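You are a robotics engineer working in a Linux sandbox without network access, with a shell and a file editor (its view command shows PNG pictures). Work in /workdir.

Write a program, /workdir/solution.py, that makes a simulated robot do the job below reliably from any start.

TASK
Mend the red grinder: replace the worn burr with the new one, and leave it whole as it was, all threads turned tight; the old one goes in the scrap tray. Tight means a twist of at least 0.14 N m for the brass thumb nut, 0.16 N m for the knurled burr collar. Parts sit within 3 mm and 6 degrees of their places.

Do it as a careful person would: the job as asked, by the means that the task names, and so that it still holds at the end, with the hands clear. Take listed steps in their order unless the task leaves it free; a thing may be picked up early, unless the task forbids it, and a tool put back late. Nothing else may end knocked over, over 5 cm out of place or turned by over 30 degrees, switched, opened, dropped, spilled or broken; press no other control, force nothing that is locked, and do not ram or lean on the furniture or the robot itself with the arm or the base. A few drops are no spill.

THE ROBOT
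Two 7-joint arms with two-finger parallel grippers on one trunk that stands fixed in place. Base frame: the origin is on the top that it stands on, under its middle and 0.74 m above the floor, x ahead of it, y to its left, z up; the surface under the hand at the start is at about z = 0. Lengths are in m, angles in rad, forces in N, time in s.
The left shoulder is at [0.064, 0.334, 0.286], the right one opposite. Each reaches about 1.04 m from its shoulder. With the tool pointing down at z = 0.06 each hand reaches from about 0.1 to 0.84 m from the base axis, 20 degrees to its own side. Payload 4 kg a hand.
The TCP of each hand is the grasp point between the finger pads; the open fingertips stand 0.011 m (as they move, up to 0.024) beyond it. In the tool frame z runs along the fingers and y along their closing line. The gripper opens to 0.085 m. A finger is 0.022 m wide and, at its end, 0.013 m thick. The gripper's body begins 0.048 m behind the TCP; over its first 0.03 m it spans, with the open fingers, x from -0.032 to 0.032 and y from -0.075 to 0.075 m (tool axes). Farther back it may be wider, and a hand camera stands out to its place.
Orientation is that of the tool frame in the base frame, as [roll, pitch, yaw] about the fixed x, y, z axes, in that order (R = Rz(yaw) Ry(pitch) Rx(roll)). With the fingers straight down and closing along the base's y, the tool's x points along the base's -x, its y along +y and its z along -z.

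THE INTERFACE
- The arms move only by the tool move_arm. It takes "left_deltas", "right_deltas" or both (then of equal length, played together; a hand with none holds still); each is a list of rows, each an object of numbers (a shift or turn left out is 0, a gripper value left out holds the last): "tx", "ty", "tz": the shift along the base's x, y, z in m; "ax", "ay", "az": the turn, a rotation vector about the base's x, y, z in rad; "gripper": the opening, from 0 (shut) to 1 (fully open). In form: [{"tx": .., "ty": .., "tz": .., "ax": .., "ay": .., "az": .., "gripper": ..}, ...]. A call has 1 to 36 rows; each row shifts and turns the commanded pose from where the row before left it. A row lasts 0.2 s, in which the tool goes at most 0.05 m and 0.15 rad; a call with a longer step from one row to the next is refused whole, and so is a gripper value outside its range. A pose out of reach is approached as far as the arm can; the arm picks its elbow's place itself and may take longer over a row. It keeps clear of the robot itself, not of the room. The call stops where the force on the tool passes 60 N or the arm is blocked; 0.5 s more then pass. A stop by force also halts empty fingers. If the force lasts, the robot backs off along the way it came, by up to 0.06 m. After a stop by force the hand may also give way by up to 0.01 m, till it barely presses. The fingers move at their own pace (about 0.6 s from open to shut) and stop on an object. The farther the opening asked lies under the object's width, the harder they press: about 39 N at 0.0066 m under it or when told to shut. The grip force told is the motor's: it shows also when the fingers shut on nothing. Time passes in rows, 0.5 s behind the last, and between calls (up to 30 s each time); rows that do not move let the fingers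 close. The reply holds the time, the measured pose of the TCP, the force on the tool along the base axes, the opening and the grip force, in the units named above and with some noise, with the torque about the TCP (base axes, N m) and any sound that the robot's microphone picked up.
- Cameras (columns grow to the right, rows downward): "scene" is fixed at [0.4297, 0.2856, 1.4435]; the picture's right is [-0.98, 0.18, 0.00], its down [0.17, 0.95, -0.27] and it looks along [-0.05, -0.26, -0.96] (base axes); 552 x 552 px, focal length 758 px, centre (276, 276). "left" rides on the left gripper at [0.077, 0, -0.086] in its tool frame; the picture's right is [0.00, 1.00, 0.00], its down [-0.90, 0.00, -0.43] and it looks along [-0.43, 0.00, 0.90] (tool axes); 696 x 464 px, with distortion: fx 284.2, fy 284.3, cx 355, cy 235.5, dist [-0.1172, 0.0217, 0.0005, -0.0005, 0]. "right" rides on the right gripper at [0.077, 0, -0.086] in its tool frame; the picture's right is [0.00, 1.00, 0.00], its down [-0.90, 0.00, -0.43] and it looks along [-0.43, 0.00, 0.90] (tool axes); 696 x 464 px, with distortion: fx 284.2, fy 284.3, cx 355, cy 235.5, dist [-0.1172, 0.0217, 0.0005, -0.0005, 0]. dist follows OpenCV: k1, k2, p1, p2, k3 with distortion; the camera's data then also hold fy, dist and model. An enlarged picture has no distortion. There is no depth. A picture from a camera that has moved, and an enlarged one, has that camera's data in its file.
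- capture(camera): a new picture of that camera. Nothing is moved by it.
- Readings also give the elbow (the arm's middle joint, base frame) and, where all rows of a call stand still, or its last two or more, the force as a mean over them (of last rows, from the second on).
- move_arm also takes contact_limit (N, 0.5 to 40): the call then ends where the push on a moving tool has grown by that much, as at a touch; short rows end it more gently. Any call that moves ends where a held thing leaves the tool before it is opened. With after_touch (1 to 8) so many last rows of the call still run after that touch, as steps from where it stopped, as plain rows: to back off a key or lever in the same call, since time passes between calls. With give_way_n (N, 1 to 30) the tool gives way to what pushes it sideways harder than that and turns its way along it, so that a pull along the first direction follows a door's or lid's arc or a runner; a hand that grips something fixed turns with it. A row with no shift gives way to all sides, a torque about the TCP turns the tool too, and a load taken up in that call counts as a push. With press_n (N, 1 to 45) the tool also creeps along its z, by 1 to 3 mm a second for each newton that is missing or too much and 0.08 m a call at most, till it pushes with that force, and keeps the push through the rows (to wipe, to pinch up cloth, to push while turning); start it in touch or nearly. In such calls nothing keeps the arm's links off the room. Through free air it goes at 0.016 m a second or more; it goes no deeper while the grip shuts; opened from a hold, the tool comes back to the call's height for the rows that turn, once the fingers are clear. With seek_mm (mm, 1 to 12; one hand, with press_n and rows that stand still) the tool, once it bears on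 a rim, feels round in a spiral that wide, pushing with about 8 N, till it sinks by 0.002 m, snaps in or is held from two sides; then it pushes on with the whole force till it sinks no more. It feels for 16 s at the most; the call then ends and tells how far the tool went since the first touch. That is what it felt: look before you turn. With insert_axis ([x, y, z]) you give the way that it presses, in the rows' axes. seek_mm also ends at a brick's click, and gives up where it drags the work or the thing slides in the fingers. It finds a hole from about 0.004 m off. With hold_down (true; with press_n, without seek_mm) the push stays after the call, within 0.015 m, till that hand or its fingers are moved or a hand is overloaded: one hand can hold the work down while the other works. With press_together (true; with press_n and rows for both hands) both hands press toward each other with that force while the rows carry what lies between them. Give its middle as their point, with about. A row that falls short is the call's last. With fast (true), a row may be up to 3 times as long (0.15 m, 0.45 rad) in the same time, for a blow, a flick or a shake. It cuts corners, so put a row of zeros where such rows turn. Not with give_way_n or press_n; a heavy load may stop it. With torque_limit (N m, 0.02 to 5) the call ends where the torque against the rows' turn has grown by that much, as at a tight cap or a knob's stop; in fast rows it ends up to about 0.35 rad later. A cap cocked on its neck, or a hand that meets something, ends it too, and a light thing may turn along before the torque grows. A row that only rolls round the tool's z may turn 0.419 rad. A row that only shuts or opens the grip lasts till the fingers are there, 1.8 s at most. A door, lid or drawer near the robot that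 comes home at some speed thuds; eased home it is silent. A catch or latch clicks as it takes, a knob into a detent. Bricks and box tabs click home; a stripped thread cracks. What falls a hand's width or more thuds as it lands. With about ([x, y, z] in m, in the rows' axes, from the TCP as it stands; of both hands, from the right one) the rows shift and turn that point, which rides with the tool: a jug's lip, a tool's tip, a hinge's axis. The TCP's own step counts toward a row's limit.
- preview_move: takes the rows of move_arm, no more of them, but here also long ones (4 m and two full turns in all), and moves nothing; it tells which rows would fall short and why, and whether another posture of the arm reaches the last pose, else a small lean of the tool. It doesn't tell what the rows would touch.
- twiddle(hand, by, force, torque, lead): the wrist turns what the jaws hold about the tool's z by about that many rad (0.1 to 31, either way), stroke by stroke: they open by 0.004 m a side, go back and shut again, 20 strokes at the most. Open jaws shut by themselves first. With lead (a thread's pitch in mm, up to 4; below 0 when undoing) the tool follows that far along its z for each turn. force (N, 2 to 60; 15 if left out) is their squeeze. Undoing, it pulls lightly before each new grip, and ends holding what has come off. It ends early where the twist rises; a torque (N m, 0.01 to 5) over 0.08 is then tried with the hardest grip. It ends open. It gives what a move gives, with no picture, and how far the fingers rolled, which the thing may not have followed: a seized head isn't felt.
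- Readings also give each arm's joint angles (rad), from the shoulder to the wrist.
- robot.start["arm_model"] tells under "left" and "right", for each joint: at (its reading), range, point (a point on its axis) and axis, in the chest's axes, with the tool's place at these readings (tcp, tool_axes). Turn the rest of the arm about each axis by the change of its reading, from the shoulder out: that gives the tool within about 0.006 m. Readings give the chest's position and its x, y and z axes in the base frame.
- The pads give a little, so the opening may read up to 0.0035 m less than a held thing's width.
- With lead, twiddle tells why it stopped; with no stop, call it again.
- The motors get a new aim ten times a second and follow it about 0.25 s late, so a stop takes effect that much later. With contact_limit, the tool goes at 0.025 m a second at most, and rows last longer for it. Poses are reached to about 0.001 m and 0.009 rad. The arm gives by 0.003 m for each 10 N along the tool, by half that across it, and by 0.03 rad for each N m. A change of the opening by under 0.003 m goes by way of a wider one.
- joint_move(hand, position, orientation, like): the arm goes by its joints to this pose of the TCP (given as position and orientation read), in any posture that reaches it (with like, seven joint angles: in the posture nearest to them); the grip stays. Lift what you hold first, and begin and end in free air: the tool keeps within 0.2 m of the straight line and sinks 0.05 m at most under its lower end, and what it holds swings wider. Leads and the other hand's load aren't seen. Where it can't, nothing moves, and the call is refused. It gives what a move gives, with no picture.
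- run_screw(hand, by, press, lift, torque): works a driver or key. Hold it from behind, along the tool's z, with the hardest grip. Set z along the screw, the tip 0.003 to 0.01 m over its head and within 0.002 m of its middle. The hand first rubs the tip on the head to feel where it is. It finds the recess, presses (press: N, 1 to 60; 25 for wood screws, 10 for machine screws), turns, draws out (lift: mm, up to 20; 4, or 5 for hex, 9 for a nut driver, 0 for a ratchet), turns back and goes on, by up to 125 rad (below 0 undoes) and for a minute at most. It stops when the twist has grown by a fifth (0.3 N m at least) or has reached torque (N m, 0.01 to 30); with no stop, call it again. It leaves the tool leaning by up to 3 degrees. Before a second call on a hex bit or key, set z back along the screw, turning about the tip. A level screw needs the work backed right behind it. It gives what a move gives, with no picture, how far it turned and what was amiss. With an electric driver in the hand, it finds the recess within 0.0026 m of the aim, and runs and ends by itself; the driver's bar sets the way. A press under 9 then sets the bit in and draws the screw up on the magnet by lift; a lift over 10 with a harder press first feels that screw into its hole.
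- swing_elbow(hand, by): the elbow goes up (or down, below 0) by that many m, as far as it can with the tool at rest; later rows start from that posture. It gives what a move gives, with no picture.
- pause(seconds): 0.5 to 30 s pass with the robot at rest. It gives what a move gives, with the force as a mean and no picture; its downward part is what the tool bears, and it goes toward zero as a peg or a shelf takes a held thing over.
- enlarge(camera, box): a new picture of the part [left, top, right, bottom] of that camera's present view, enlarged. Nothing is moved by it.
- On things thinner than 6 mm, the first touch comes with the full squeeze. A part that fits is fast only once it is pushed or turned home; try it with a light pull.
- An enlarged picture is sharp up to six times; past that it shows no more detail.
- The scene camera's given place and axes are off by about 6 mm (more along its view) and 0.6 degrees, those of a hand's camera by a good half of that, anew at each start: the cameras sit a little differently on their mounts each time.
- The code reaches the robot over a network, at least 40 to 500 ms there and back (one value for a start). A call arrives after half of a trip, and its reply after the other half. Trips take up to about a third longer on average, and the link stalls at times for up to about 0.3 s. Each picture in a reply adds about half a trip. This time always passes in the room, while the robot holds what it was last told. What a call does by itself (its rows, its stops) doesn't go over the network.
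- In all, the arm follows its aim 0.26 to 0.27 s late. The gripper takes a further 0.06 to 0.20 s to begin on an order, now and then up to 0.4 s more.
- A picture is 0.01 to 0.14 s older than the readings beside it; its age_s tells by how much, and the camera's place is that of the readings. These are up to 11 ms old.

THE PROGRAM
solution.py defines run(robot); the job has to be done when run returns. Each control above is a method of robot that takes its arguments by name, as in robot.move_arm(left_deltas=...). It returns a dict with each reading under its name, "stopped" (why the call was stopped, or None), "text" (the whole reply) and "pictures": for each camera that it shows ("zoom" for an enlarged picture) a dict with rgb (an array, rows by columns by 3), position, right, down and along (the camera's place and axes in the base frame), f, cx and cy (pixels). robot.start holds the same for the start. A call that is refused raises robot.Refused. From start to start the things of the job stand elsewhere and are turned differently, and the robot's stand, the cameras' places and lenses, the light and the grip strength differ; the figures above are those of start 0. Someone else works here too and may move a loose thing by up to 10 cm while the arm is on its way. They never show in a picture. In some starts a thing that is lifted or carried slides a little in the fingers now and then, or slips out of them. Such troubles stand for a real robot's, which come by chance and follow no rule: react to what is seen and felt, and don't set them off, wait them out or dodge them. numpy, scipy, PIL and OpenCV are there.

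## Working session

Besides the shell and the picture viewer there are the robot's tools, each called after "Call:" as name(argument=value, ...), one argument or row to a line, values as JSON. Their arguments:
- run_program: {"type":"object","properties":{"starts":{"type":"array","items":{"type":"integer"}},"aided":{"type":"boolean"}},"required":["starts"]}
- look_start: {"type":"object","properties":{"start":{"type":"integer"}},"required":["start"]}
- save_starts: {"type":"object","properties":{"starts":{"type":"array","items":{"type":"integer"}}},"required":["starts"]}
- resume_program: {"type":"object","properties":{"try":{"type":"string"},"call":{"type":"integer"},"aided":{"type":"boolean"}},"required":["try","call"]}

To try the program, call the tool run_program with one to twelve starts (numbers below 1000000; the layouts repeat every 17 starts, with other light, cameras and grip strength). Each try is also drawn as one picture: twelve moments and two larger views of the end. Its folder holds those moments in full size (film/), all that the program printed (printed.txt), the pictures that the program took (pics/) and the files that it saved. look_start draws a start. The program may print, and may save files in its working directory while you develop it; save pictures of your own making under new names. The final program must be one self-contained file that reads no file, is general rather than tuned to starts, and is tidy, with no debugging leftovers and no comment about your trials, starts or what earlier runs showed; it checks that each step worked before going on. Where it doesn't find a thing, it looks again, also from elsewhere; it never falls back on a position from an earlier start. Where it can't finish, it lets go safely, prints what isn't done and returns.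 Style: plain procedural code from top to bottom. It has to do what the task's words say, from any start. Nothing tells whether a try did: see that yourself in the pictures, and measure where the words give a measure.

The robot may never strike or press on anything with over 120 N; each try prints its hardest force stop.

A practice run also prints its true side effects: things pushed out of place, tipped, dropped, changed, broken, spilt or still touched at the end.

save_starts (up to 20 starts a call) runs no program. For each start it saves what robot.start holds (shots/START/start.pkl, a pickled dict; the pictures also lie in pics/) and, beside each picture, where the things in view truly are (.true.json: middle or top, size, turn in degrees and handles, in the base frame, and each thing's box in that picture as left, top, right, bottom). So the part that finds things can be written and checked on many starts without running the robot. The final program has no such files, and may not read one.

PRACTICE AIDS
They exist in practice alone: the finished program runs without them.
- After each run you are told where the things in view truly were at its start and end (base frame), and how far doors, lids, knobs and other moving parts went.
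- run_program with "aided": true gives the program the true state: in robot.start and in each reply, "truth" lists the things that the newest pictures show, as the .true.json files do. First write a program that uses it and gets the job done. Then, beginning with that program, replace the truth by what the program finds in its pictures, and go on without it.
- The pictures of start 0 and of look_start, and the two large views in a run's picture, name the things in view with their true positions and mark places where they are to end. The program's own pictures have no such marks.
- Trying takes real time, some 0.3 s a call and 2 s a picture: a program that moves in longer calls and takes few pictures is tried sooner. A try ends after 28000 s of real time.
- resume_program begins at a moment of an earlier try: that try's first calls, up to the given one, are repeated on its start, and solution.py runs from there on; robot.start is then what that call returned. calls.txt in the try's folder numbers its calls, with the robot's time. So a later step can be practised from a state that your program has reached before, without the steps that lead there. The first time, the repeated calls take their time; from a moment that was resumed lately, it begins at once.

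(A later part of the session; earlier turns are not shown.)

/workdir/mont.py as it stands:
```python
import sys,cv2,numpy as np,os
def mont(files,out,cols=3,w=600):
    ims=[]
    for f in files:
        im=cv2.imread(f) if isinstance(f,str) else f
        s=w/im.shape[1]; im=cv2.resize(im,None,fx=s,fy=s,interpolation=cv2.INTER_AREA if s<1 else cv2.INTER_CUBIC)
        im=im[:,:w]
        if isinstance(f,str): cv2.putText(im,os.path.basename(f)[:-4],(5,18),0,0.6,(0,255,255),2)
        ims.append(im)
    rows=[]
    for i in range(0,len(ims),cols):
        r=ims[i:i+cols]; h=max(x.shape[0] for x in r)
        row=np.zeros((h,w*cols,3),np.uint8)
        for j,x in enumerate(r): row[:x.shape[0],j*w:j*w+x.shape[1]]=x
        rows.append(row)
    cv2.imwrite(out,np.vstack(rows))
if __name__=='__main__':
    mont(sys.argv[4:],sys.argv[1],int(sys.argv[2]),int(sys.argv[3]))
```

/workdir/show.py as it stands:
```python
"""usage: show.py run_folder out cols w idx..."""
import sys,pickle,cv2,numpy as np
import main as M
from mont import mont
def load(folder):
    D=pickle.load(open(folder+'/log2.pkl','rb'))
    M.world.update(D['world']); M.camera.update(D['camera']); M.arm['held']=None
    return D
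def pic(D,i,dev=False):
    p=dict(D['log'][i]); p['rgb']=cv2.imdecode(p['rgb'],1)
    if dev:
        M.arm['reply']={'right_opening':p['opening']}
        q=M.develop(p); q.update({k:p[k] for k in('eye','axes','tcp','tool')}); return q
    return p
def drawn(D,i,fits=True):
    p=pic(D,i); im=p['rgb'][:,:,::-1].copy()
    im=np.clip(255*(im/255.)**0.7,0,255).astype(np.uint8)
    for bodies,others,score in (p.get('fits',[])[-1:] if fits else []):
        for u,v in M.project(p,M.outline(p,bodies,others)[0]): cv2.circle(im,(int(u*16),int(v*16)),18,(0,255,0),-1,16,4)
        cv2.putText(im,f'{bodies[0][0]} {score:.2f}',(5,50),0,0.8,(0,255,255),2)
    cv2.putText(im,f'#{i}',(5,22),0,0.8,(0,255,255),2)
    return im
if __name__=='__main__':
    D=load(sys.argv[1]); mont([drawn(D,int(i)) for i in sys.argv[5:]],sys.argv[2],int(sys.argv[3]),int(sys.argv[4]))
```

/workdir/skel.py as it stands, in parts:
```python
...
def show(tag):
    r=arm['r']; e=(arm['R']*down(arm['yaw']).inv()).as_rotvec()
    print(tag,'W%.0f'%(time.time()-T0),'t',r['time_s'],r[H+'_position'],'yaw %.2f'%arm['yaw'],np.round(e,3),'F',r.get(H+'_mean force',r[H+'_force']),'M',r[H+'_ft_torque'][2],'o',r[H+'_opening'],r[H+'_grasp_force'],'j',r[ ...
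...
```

Call:
run_program(
  starts=[0,2,3,5,6,7,9,11,12,14,15,16],
  aided=true,
)

```text
start 0: the program ran to its end; ended at 408 s after 236 calls; force stops 0; side effects: gr burr on the floor; gr collar on the floor; gr hopper on the floor; gr burr worn was dropped, not set down; gr hopper was dropped, not set down; gr collar was dropped, not set down; picture: runs/017_start0/film.png
truly, at the start (base frame, m): red grinder middle [0.478, -0.14, 0.093], turned 86.0 degrees; new burr middle [0.299, 0.038, 0.012], turned -159.0 degrees; bean funnel middle [0.446, -0.138, 0.223], turned 86.0 degrees; brass thumb nut middle [0.446, -0.138, 0.183], turned 86.0 degrees; knurled burr collar middle [0.446, -0.138, 0.173], turned 86.0 degrees; scrap top [0.156, 0.099, 0.004], turned 135.0 degrees
truly, at the end (base frame, m): red grinder middle [0.477, -0.14, 0.093], turned 86.0 degrees; new burr middle [0.385, 0.13, -0.726], turned 140.0 degrees; bean funnel middle [1.021, -0.399, -0.711], turned -161.0 degrees; brass thumb nut middle [0.359, -0.17, 0.008], turned -154.0 degrees; knurled burr collar middle [0.209, 2.22, -0.71], turned 80.0 degrees; worn burr middle [0.417, -0.053, 0.014], turned -13.0 degrees; scrap top [0.156, 0.099, 0.004], turned 135.0 degrees
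DROP funnel 0.03
DROP -> [ 0.575 -0.261 -0.711] 73
DROP collar 0.075
DROP -> [-0.24  2.34 -0.71] 90
DROP nut 0.1
DROP -> [-0.087 -0.032  0.008] 0
DROP worn burr 0.1
DROP -> [-0.029  0.085  0.014] 115
DROP new burr 0.1
DROP -> [-0.061  0.268 -0.726] 115
DROP -> [-0.061  0.268 -0.726] 115
 236  408.3  END minelbow 0.4922 wall 672 mount [-2.319, -0.336, -1.898, 2.852, 1.744, -0.197] bias [-0.13, -0.786, 0.0] [76.792, -0.011, -86.134] heading 0.0

start 2: the program ran to its end; ended at 465 s after 205 calls; force stops 0; side effects: none; picture: runs/017_start2/film.png
truly, at the start (base frame, m): red grinder middle [0.344, -0.179, 0.093], turned 85.0 degrees; new burr middle [0.262, 0.192, 0.012], turned 51.0 degrees; bean funnel middle [0.313, -0.176, 0.223], turned 85.0 degrees; brass thumb nut middle [0.313, -0.176, 0.183], turned 85.0 degrees; knurled burr collar middle [0.313, -0.176, 0.173], turned 85.0 degrees; worn burr middle [0.313, -0.176, 0.164], turned 85.0 degrees; scrap top [0.12, 0.134, 0.004], turned 135.0 degrees; leaflet middle [0.3, -0.559, 0.133], turned 140.0 degrees
truly, at the end (base frame, m): red grinder middle [0.343, -0.179, 0.093], turned 85.0 degrees; new burr middle [0.262, 0.192, 0.012], turned 51.0 degrees; bean funnel middle [0.386, -0.424, 0.03], turned 151.0 degrees; brass thumb nut middle [0.312, -0.176, 0.19], turned 172.0 degrees; knurled burr collar middle [-0.163, 0.096, 0.03], turned -134.0 degrees; worn burr middle [0.312, -0.176, 0.164], turned 85.0 degrees; scrap top [0.12, 0.134, 0.004], turned 135.0 degrees; leaflet middle [0.3, -0.559, 0.133], turned 140.0 degrees; scrap tray middle [0.12, 0.134, 0.014], turned 135.0 degrees
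DROP funnel 0.004
DROP -> [0.001 0.    0.223] 0
DROP funnel 0.075
DROP -> [ 0.074 -0.248  0.03 ] 90
DROP collar 0.05
DROP -> [-0.475  0.272  0.03 ] 90
Traceback (most recent call last):
<run_path>.Slipped
 205  464.9  END minelbow 0.5011 wall 706 mount [-1.748, -1.149, -0.134, -2.244, -4.669, 5.146] bias [-0.86, 0.019, 0.0] [76.734, -0.09, -86.234] heading 357.0

start 3: the program ran to its end; ended at 399 s after 211 calls; force stops 0; side effects: none; picture: runs/017_start3/film.png
truly, at the start (base frame, m): red grinder middle [0.461, -0.253, 0.093], turned 91.0 degrees; new burr middle [0.369, -0.053, 0.012], turned 69.0 degrees; bean funnel middle [0.43, -0.253, 0.223], turned 91.0 degrees; knurled burr collar middle [0.43, -0.253, 0.173], turned 91.0 degrees; scrap top [0.191, 0.064, 0.004], turned 135.0 degrees; leaflet middle [0.341, -0.534, 0.133], turned 121.0 degrees
truly, at the end (base frame, m): red grinder middle [0.461, -0.253, 0.093], turned 91.0 degrees; new burr middle [0.369, -0.053, 0.012], turned 69.0 degrees; bean funnel middle [0.457, -0.09, 0.029], turned 59.0 degrees; brass thumb nut middle [0.393, -0.241, 0.148], turned -150.0 degrees; knurled burr collar middle [0.575, -0.024, 0.033], turned 74.0 degrees; worn burr middle [0.43, -0.253, 0.164], turned 79.0 degrees; scrap top [0.191, 0.064, 0.004], turned 135.0 degrees; leaflet middle [0.341, -0.534, 0.133], turned 121.0 degrees; scrap tray middle [0.191, 0.064, 0.014], turned 135.0 degrees
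DROP funnel 0.015
DROP -> [ 0.001 -0.     0.223] 0
DROP funnel 0.05
DROP -> [0.028 0.163 0.029] 73
DROP collar 0.05
DROP -> [0.145 0.229 0.033] 0
DROP nut 0.05
DROP -> [-0.036  0.012  0.148] 0
DROP could not clear
DROP could not clear
 211  399.4  END minelbow 0.4799 wall 623 mount [-2.388, 0.855, 1.881, -0.299, 6.792, -2.923] bias [0.856, -0.523, 0.0] [76.709, 0.032, -86.222] heading 3.0000000000000004

start 5: the program ran to its end; ended at 460 s after 256 calls; force stops 0; side effects: gr burr worn on the floor; gr burr worn was dropped, not set down; gr collar was dropped, not set down; gr hopper was dropped, not set down; picture: runs/017_start5/film.png
truly, at the start (base frame, m): red grinder middle [0.499, -0.257, 0.093], turned 131.0 degrees; new burr middle [0.291, -0.078, 0.012], turned 137.0 degrees; bean funnel middle [0.476, -0.278, 0.223], turned 131.0 degrees; knurled burr collar middle [0.476, -0.278, 0.173], turned 131.0 degrees; scrap top [0.191, 0.064, 0.004], turned 135.0 degrees; leaflet middle [0.363, -0.545, 0.133], turned 141.0 degrees
truly, at the end (base frame, m): red grinder middle [0.499, -0.257, 0.093], turned 132.0 degrees; new burr middle [0.336, -0.165, 0.012], turned 132.0 degrees; bean funnel middle [0.573, -0.42, 0.028], turned 109.0 degrees; brass thumb nut middle [0.205, -0.298, 0.01], turned -117.0 degrees; knurled burr collar middle [0.162, -0.309, 0.033], turned 59.0 degrees; worn burr middle [1.686, 0.336, -0.726], turned -134.0 degrees; scrap top [0.191, 0.064, 0.004], turned 135.0 degrees; scrap tray middle [0.191, 0.064, 0.014], turned 135.0 degrees; leaflet middle [0.363, -0.545, 0.133], turned 141.0 degrees
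DROP funnel 0.015
DROP -> [ 0.003 -0.002  0.229] 27
DROP funnel 0.1
DROP -> [ 0.097 -0.142  0.028] 180
DROP collar 0.1
DROP -> [-0.312 -0.031  0.033] 0
DROP nut 0.03
DROP -> [-0.271 -0.02   0.01 ] 52
DROP worn burr 0.03
DROP -> [ 1.179  0.565 -0.726] 115
DROP new burr 0.075
DROP -> [-0.139  0.113  0.012] 0
DROP -> [-0.139  0.113  0.012] 0
 256  460.2  END minelbow 0.5053 wall 733 mount [-1.112, -0.327, 3.58, 0.287, 0.642, 1.061] bias [-0.441, -0.759, 0.0] [76.837, -0.091, -86.211] heading 42.0

start 6: the program ran to its end; ended at 474 s after 273 calls; force stops 0; side effects: gr burr worn on the floor; gr burr worn was dropped, not set down; picture: runs/017_start6/film.png
truly, at the start (base frame, m): red grinder middle [0.366, -0.065, 0.093], turned 133.0 degrees; new burr middle [0.261, 0.046, 0.012], turned 61.0 degrees; bean funnel middle [0.343, -0.087, 0.223], turned 133.0 degrees; brass thumb nut middle [0.343, -0.087, 0.183], turned 133.0 degrees; knurled burr collar middle [0.343, -0.087, 0.173], turned 133.0 degrees; scrap top [0.18, 0.15, 0.004], turned -136.0 degrees; scrap tray middle [0.18, 0.15, 0.014], turned -136.0 degrees
truly, at the end (base frame, m): red grinder middle [0.365, -0.066, 0.093], turned 133.0 degrees; new burr middle [0.343, -0.087, 0.164], turned 21.0 degrees; bean funnel middle [0.601, -0.168, 0.029], turned -18.0 degrees; brass thumb nut middle [0.536, -0.27, 0.01], turned 74.0 degrees; knurled burr collar middle [0.375, -0.186, 0.029], turned -38.0 degrees; scrap top [0.18, 0.15, 0.004], turned -136.0 degrees; scrap tray middle [0.18, 0.15, 0.014], turned -136.0 degrees
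DROP funnel 0.015
DROP -> [0.004 0.003 0.229] 29
DROP funnel 0.03
DROP -> [ 0.083 -0.12   0.029] 73
DROP collar 0.004
DROP -> [0.001 0.    0.176] 0
DROP collar 0.05
DROP -> [ 0.031 -0.096  0.03 ] 90
DROP nut 0.015
DROP -> [ 0.193 -0.183  0.01 ] 52
DROP worn burr 0.05
DROP -> [ 1.552  0.894 -0.726] 115
DROP new burr 0.015
DROP -> [0.001 0.    0.164] 0
DROP -> [0.001 0.    0.164] 0
 273  474.2  END minelbow 0.4879 wall 795 mount [-0.212, 0.579, 1.081, 2.976, 0.394, 2.217] bias [0.389, 0.727, 0.0] [76.908, -0.056, -86.187] heading 45.0

start 7: the program ran to its end; ended at 564 s after 283 calls; force stops 0; side effects: gr burr worn was dropped, not set down; picture: runs/017_start7/film.png
truly, at the start (base frame, m): red grinder middle [0.349, -0.146, 0.093], turned 115.0 degrees; new burr middle [0.341, 0.059, 0.012], turned -152.0 degrees; bean funnel middle [0.32, -0.16, 0.223], turned 115.0 degrees; brass thumb nut middle [0.32, -0.16, 0.183], turned 115.0 degrees; knurled burr collar middle [0.32, -0.16, 0.173], turned 115.0 degrees; scrap top [0.12, 0.064, 0.004], turned 135.0 degrees
truly, at the end (base frame, m): red grinder middle [0.349, -0.146, 0.093], turned 116.0 degrees; new burr middle [0.261, -0.208, 0.021], turned 165.0 degrees; bean funnel middle [0.184, -0.188, 0.028], turned -17.0 degrees; brass thumb nut middle [0.332, -0.266, 0.01], turned -142.0 degrees; knurled burr collar middle [0.3, 0.006, 0.033], turned -24.0 degrees; worn burr middle [0.303, 0.008, 0.049], turned 129.0 degrees; scrap top [0.12, 0.064, 0.004], turned 135.0 degrees; scrap tray middle [0.12, 0.064, 0.014], turned 135.0 degrees; leaflet middle [0.396, -0.542, 0.133], turned 142.0 degrees
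DROP funnel 0.1
DROP -> [-0.134 -0.029  0.028] 180
DROP collar 0.004
DROP -> [ 0.001 -0.     0.176] 0
DROP collar 0.015
DROP -> [-0.02   0.166  0.033] 0
DROP nut 0.03
DROP -> [ 0.011 -0.106  0.01 ] 90
DROP worn burr 0.015
DROP -> [-0.    -0.     0.164] 0
DROP worn burr 0.015
DROP -> [-0.017  0.168  0.049] 107
DROP new burr 0.075
DROP -> [-0.059 -0.048  0.021] 45
DROP -> [-0.059 -0.048  0.021] 45
 283  564.0  END minelbow 0.4909 wall 836 mount [2.243, -0.267, -0.072, 3.179, -0.828, -2.491] bias [-0.342, -0.772, 0.0] [76.687, -0.134, -86.123] heading 27.0

start 9: the program ran to its end; ended at 509 s after 283 calls; force stops 0; side effects: gr burr worn was dropped, not set down; picture: runs/017_start9/film.png
truly, at the start (base frame, m): red grinder middle [0.358, -0.2, 0.093], turned 122.0 degrees; new burr middle [0.324, -0.052, 0.012], turned -19.0 degrees; bean funnel middle [0.332, -0.216, 0.223], turned 122.0 degrees; knurled burr collar middle [0.332, -0.216, 0.173], turned 122.0 degrees; scrap top [0.212, 0.156, 0.004], turned 138.0 degrees; leaflet middle [0.362, -0.548, 0.133], turned 128.0 degrees
truly, at the end (base frame, m): red grinder middle [0.358, -0.2, 0.093], turned 122.0 degrees; new burr middle [0.34, -0.219, 0.189], turned -70.0 degrees; bean funnel middle [0.419, -0.404, 0.029], turned -52.0 degrees; brass thumb nut middle [0.378, -0.35, 0.01], turned -69.0 degrees; knurled burr collar middle [0.133, -0.264, 0.033], turned -109.0 degrees; worn burr middle [0.31, -0.329, 0.014], turned -112.0 degrees; leaflet middle [0.356, -0.555, 0.133], turned 131.0 degrees
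DROP funnel 0.03
DROP -> [-0.009 -0.014  0.234] 0
DROP funnel 0.03
DROP -> [ 0.087 -0.188  0.029] 73
DROP collar 0.1
DROP -> [-0.199 -0.048  0.033] 180
DROP nut 0.004
DROP -> [ 0.046 -0.134  0.01 ] 52
DROP worn burr 0.03
DROP -> [-0.022 -0.113  0.014] 115
DROP new burr 0.015
DROP -> [ 0.008 -0.003  0.189] 52
DROP -> [ 0.008 -0.003  0.189] 52
 283  508.9  END minelbow 0.4929 wall 825 mount [-1.714, -2.236, -0.646, -0.264, -0.248, 3.102] bias [-0.647, -0.634, 0.0] [76.876, -0.168, -86.225] heading 33.0

start 11: the program ran to its end; ended at 212 s after 113 calls; force stops 0; side effects: none; picture: runs/017_start11/film.png
truly, at the start (base frame, m): red grinder middle [0.344, -0.183, 0.093], turned 114.0 degrees; new burr middle [0.132, 0.176, 0.012], turned -8.0 degrees; bean funnel middle [0.316, -0.196, 0.223], turned 114.0 degrees; brass thumb nut middle [0.316, -0.196, 0.183], turned 114.0 degrees; knurled burr collar middle [0.316, -0.196, 0.173], turned 114.0 degrees; scrap top [0.305, 0.066, 0.004], turned 177.0 degrees; scrap tray middle [0.305, 0.066, 0.014], turned 177.0 degrees; leaflet middle [0.342, -0.611, 0.133], turned 132.0 degrees
truly, at the end (base frame, m): red grinder middle [0.344, -0.183, 0.093], turned 115.0 degrees; new burr middle [0.132, 0.176, 0.012], turned -8.0 degrees; bean funnel middle [0.259, -0.304, 0.028], turned 40.0 degrees; brass thumb nut middle [0.316, -0.196, 0.183], turned 115.0 degrees; knurled burr collar middle [0.316, -0.196, 0.176], turned -15.0 degrees; worn burr middle [0.316, -0.196, 0.164], turned 115.0 degrees; scrap top [0.305, 0.066, 0.004], turned 177.0 degrees; scrap tray middle [0.305, 0.066, 0.014], turned 177.0 degrees; leaflet middle [0.342, -0.611, 0.133], turned 132.0 degrees
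DROP funnel 0.015
DROP -> [0.001 0.    0.223] 0
DROP funnel 0.03
DROP -> [-0.056 -0.108  0.028] 180
Traceback (most recent call last):
<run_path>.Slipped
 113  212.2  END minelbow 0.5402 wall 308 mount [4.29, 3.827, 2.74, 4.268, 6.212, -3.728] bias [0.561, 0.437, 0.0] [76.837, 0.06, -86.12] heading 24.000000000000004

start 12: the program ran to its end; ended at 522 s after 238 calls; force stops 0; side effects: gr collar on the floor; gr burr worn was dropped, not set down; gr hopper was dropped, not set down; gr burr was dropped, not set down; gr collar was dropped, not set down; picture: runs/017_start12/film.png
truly, at the start (base frame, m): red grinder middle [0.283, -0.14, 0.093], turned 114.0 degrees; new burr middle [0.323, 0.131, 0.012], turned 2.0 degrees; bean funnel middle [0.254, -0.152, 0.223], turned 114.0 degrees; brass thumb nut middle [0.254, -0.152, 0.183], turned 114.0 degrees; knurled burr collar middle [0.254, -0.152, 0.173], turned 114.0 degrees; worn burr middle [0.254, -0.152, 0.164], turned 114.0 degrees; scrap top [0.208, 0.072, 0.004], turned -156.0 degrees
truly, at the end (base frame, m): red grinder middle [0.282, -0.141, 0.093], turned 113.0 degrees; new burr middle [0.137, -0.262, 0.014], turned -100.0 degrees; bean funnel middle [0.19, 0.019, 0.029], turned -76.0 degrees; brass thumb nut middle [0.149, -0.195, 0.008], turned -157.0 degrees; knurled burr collar middle [-0.024, -0.002, -0.71], turned -169.0 degrees; worn burr middle [0.299, -0.243, 0.012], turned 132.0 degrees; scrap top [0.203, 0.106, 0.004], turned -175.0 degrees
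DROP funnel 0.1
DROP -> [-0.056  0.124  0.028] 73
DROP collar 0.075
DROP -> [-0.278  0.151 -0.71 ] 90
DROP nut 0.1
DROP -> [-0.104 -0.042  0.008] 0
DROP worn burr 0.1
DROP -> [ 0.046 -0.089  0.012] 0
DROP new burr 0.03
DROP -> [-0.116 -0.108  0.014] 115
 238  520.2    preview  row 6, 7 (row 6: the arm would meet the robot's body; short by 0.0 m and 0.471 ra
 238  520.2  END minelbow 0.4803 wall 815 mount [1.148, 2.416, 1.181, -4.781, 0.877, 5.859] bias [-0.566, 0.182, 0.0] [76.855, -0.004, -86.155] heading 24.000000000000004

start 14: the program ran to its end; ended at 396 s after 189 calls; force stops 0; side effects: gr hopper on the floor; gr hopper was dropped, not set down; gr collar was dropped, not set down; picture: runs/017_start14/film.png
truly, at the start (base frame, m): red grinder middle [0.401, -0.025, 0.093], turned 113.0 degrees; new burr middle [0.329, -0.17, 0.012], turned 47.0 degrees; bean funnel middle [0.372, -0.037, 0.223], turned 113.0 degrees; brass thumb nut middle [0.372, -0.037, 0.183], turned 113.0 degrees; knurled burr collar middle [0.372, -0.037, 0.173], turned 113.0 degrees; scrap top [0.253, 0.171, 0.004], turned -96.0 degrees; scrap tray middle [0.253, 0.171, 0.014], turned -96.0 degrees
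truly, at the end (base frame, m): red grinder middle [0.401, -0.025, 0.093], turned 114.0 degrees; new burr middle [0.329, -0.17, 0.012], turned 47.0 degrees; bean funnel middle [0.667, 1.913, -0.711], turned 13.0 degrees; brass thumb nut middle [0.337, -0.027, 0.148], turned -148.0 degrees; knurled burr collar middle [0.151, 0.088, 0.033], turned -24.0 degrees; worn burr middle [0.372, -0.037, 0.164], turned 113.0 degrees; scrap top [0.253, 0.171, 0.004], turned -96.0 degrees; scrap tray middle [0.253, 0.171, 0.014], turned -96.0 degrees
DROP funnel 0.1
DROP -> [ 0.296  1.95  -0.711] 73
DROP collar 0.03
DROP -> [-0.221  0.126  0.033] 0
DROP nut 0.05
DROP -> [-0.035  0.011  0.148] 0
DROP could not clear
DROP could not clear
 189  395.7  END minelbow 0.5043 wall 601 mount [2.129, 3.906, 3.457, 3.007, 2.138, 3.894] bias [-0.245, -0.64, 0.0] [76.672, -0.001, -86.109] heading 27.0

start 15: the program ran to its end; ended at 421 s after 235 calls; force stops 0; side effects: gr collar on the floor; gr burr worn was dropped, not set down; gr hopper was dropped, not set down; gr burr was dropped, not set down; gr collar was dropped, not set down; picture: runs/017_start15/film.png
truly, at the start (base frame, m): red grinder middle [0.435, -0.234, 0.093], turned -175.0 degrees; new burr middle [0.269, -0.115, 0.012], turned -178.0 degrees; bean funnel middle [0.437, -0.266, 0.223], turned -175.0 degrees; knurled burr collar middle [0.437, -0.266, 0.173], turned -175.0 degrees; scrap top [0.307, 0.016, 0.004], turned -51.0 degrees; leaflet middle [0.319, -0.54, 0.133], turned 125.0 degrees; scrap tray middle [0.307, 0.016, 0.014], turned -51.0 degrees
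truly, at the end (base frame, m): red grinder middle [0.434, -0.235, 0.093], turned -175.0 degrees; new burr middle [0.43, -0.024, 0.012], turned 73.0 degrees; bean funnel middle [0.277, -0.169, 0.029], turned -71.0 degrees; brass thumb nut middle [0.708, -0.406, 0.01], turned 15.0 degrees; knurled burr collar middle [1.363, -0.931, -0.71], turned 156.0 degrees; worn burr middle [0.377, -0.031, 0.014], turned 147.0 degrees; scrap top [0.301, 0.02, 0.004], turned -53.0 degrees; scrap tray middle [0.301, 0.02, 0.014], turned -53.0 degrees
DROP funnel 0.03
DROP -> [-0.161  0.112  0.029] 73
DROP collar 0.03
DROP -> [ 0.926 -0.665 -0.71 ] 90
DROP nut 0.03
DROP -> [ 0.271 -0.14   0.01 ] 90
DROP worn burr 0.03
DROP -> [-0.06   0.236  0.014] 115
DROP new burr 0.03
DROP -> [-0.007  0.243  0.012] 0
DROP -> [-0.007  0.243  0.012] 0
 235  421.3  END minelbow 0.4432 wall 670 mount [2.93, -1.011, 1.515, -3.477, -3.49, -2.498] bias [0.301, 1.088, 0.0] [76.738, -0.054, -86.259] heading 96.00000000000001

start 16: the program ran to its end; ended at 463 s after 265 calls; force stops 0; side effects: gr burr worn was dropped, not set down; picture: runs/017_start16/film.png
truly, at the start (base frame, m): red grinder middle [0.439, -0.118, 0.093], turned 77.0 degrees; new burr middle [0.29, 0.046, 0.012], turned -40.0 degrees; bean funnel middle [0.408, -0.111, 0.223], turned 77.0 degrees; knurled burr collar middle [0.408, -0.111, 0.173], turned 77.0 degrees; scrap top [0.191, 0.134, 0.004], turned 135.0 degrees
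truly, at the end (base frame, m): red grinder middle [0.436, -0.121, 0.093], turned 80.0 degrees; new burr middle [0.405, -0.115, 0.164], turned -71.0 degrees; bean funnel middle [0.501, -0.011, 0.028], turned 73.0 degrees; brass thumb nut middle [0.279, 0.019, 0.01], turned 162.0 degrees; knurled burr collar middle [0.616, -0.25, 0.03], turned -109.0 degrees; worn burr middle [0.245, -0.092, 0.014], turned -127.0 degrees; scrap top [0.185, 0.14, 0.004], turned 133.0 degrees; scrap tray middle [0.185, 0.14, 0.014], turned 133.0 degrees
DROP funnel 0.004
DROP -> [0.    0.    0.223] 0
DROP funnel 0.05
DROP -> [0.093 0.101 0.028] 0
DROP collar 0.03
DROP -> [ 0.208 -0.138  0.03 ] 90
DROP nut 0.03
DROP -> [-0.128  0.133  0.01 ] 90
DROP worn burr 0.075
DROP -> [-0.16   0.024  0.014] 115
DROP new burr 0.004
DROP -> [-0.     0.001  0.164] 0
DROP -> [-0.     0.001  0.164] 0
 265  462.4  END minelbow 0.5077 wall 774 mount [4.165, 1.808, -7.775, 5.048, 3.407, 1.103] bias [0.347, 1.045, 0.0] [76.893, 0.056, -86.051] heading 348.0
```

```bash
cd /workdir && cat > ds.py <<'E'
import show,glob,cv2,numpy as np,pickle
M=show.M
FULL={'funnel':'bean funnel','collar':'knurled burr collar','nut':'brass thumb nut','new burr':'new burr','worn burr':'worn burr'}
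def drops(D):
    out=[]
    for i,p in enumerate(D['log']):
        t=p.get('tag')
        if not t: continue
        if t[0]=='wide' and t[2]==0 and p['rgb'] is not None and p['f']<300: out.append(dict(name=t[1],wide=[],far=[],near=[]))
        if out and t[1]==out[-1]['name'] and (t[0]=='wide')==(p['f']<300 and 'dist' in p): out[-1][t[0]].append(i)
    for d in out:
        last=D['log'][(d['near'] or d['far'] or d['wide'])[-1]]; t=last['truth'][FULL[d['name']]]
        d.update(centre=np.array(t['centre']),tilt=t['tilt'])
    return out
def runs(prefix='017'):
    for f in sorted(glob.glob(f'runs/{prefix}_start*'),key=lambda s:int(s.split('start')[1])):
        D=show.load(f); yield int(f.split('start')[1]),D
E
python3 - <<'E'
import ds,show,numpy as np,cv2
from mont import mont
a=[];b=[]
for s,D in ds.runs():
    for d in ds.drops(D):
        ax=D['world']['bodies']['grinder'][1]
        odd=(d['centre'][2]>0.1 and (d['tilt']>3 or np.hypot(*(d['centre']-ax)[:2])>0.005)) or d['tilt'] in(45,107) or (d['tilt']==52 and s==9) or (d['name']=='collar' and d['tilt']==180)
        if odd:
            for i in (d['near'] or d['far'])[:1]:
                im=show.drawn(D,i,False); h=im.shape[0]; w=im.shape[1]; im=im[:,(w-h)//2:(w+h)//2].copy(); cv2.putText(im,f"s{s} #{i} {d['name']} t{d['tilt']}",(5,50),0,0.8,(0,255,255),2); a.append(im)
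mont(a,'v/a.png',4,390)
E
grep -h "err" runs/017_start*/out.txt | awk '{for(i=1;i<=NF;i++) if($i=="err") print $3,$6,$(i+1),$(i+2),$(i+3)}' | tr -d '[],<' | awk '{k=$1" "$2; n[k]++; for(j=NF-2;j<=NF;j++){v=$j<0?-$j:$j; if(v>m[k,j-NF])m[k,j-NF]=v}} END{for(k in n) print k,n[k],m[k,-2],m[k,-1],m[k,0]}'; grep -h " calibrate #" runs/017_start*/out.txt | awk '{printf "%s ",$5} NR%6==0{print ""}'
```

```text
examine_axis funnel 12 0.7 0.8 0.3
examine_axis nut 11 0.5 0.6 1.2
examine_axis collar 12 0.6 1 0.4
examine new 20 1.2 1.9 
examine_axis worn 8 0.9 0.6 1.4
pick new 8 37.8 83.4 
0.71 0.72 0.74 0.75 0.71 0.74 
0.73 0.75 0.76 0.79 0.70 0.71 
0.70 0.75 0.76 0.74 0.67 0.73 
0.69 0.73 0.73 0.75 0.69 0.69 
0.67 0.76 0.75 0.73 0.70 0.70 
0.71 0.72 0.74 0.77 0.69 0.69 
0.74 0.72 0.76 0.76 0.73 0.74 
0.67 0.72 0.73 0.72 0.68 0.71 
0.71 0.72 0.75 0.72 0.69 0.68 
0.67 0.76 0.74 0.71 0.71 0.46 
0.71 0.72 0.72 0.75 0.70 0.70 
0.71 0.71 0.74 0.74 0.73 0.69 
```

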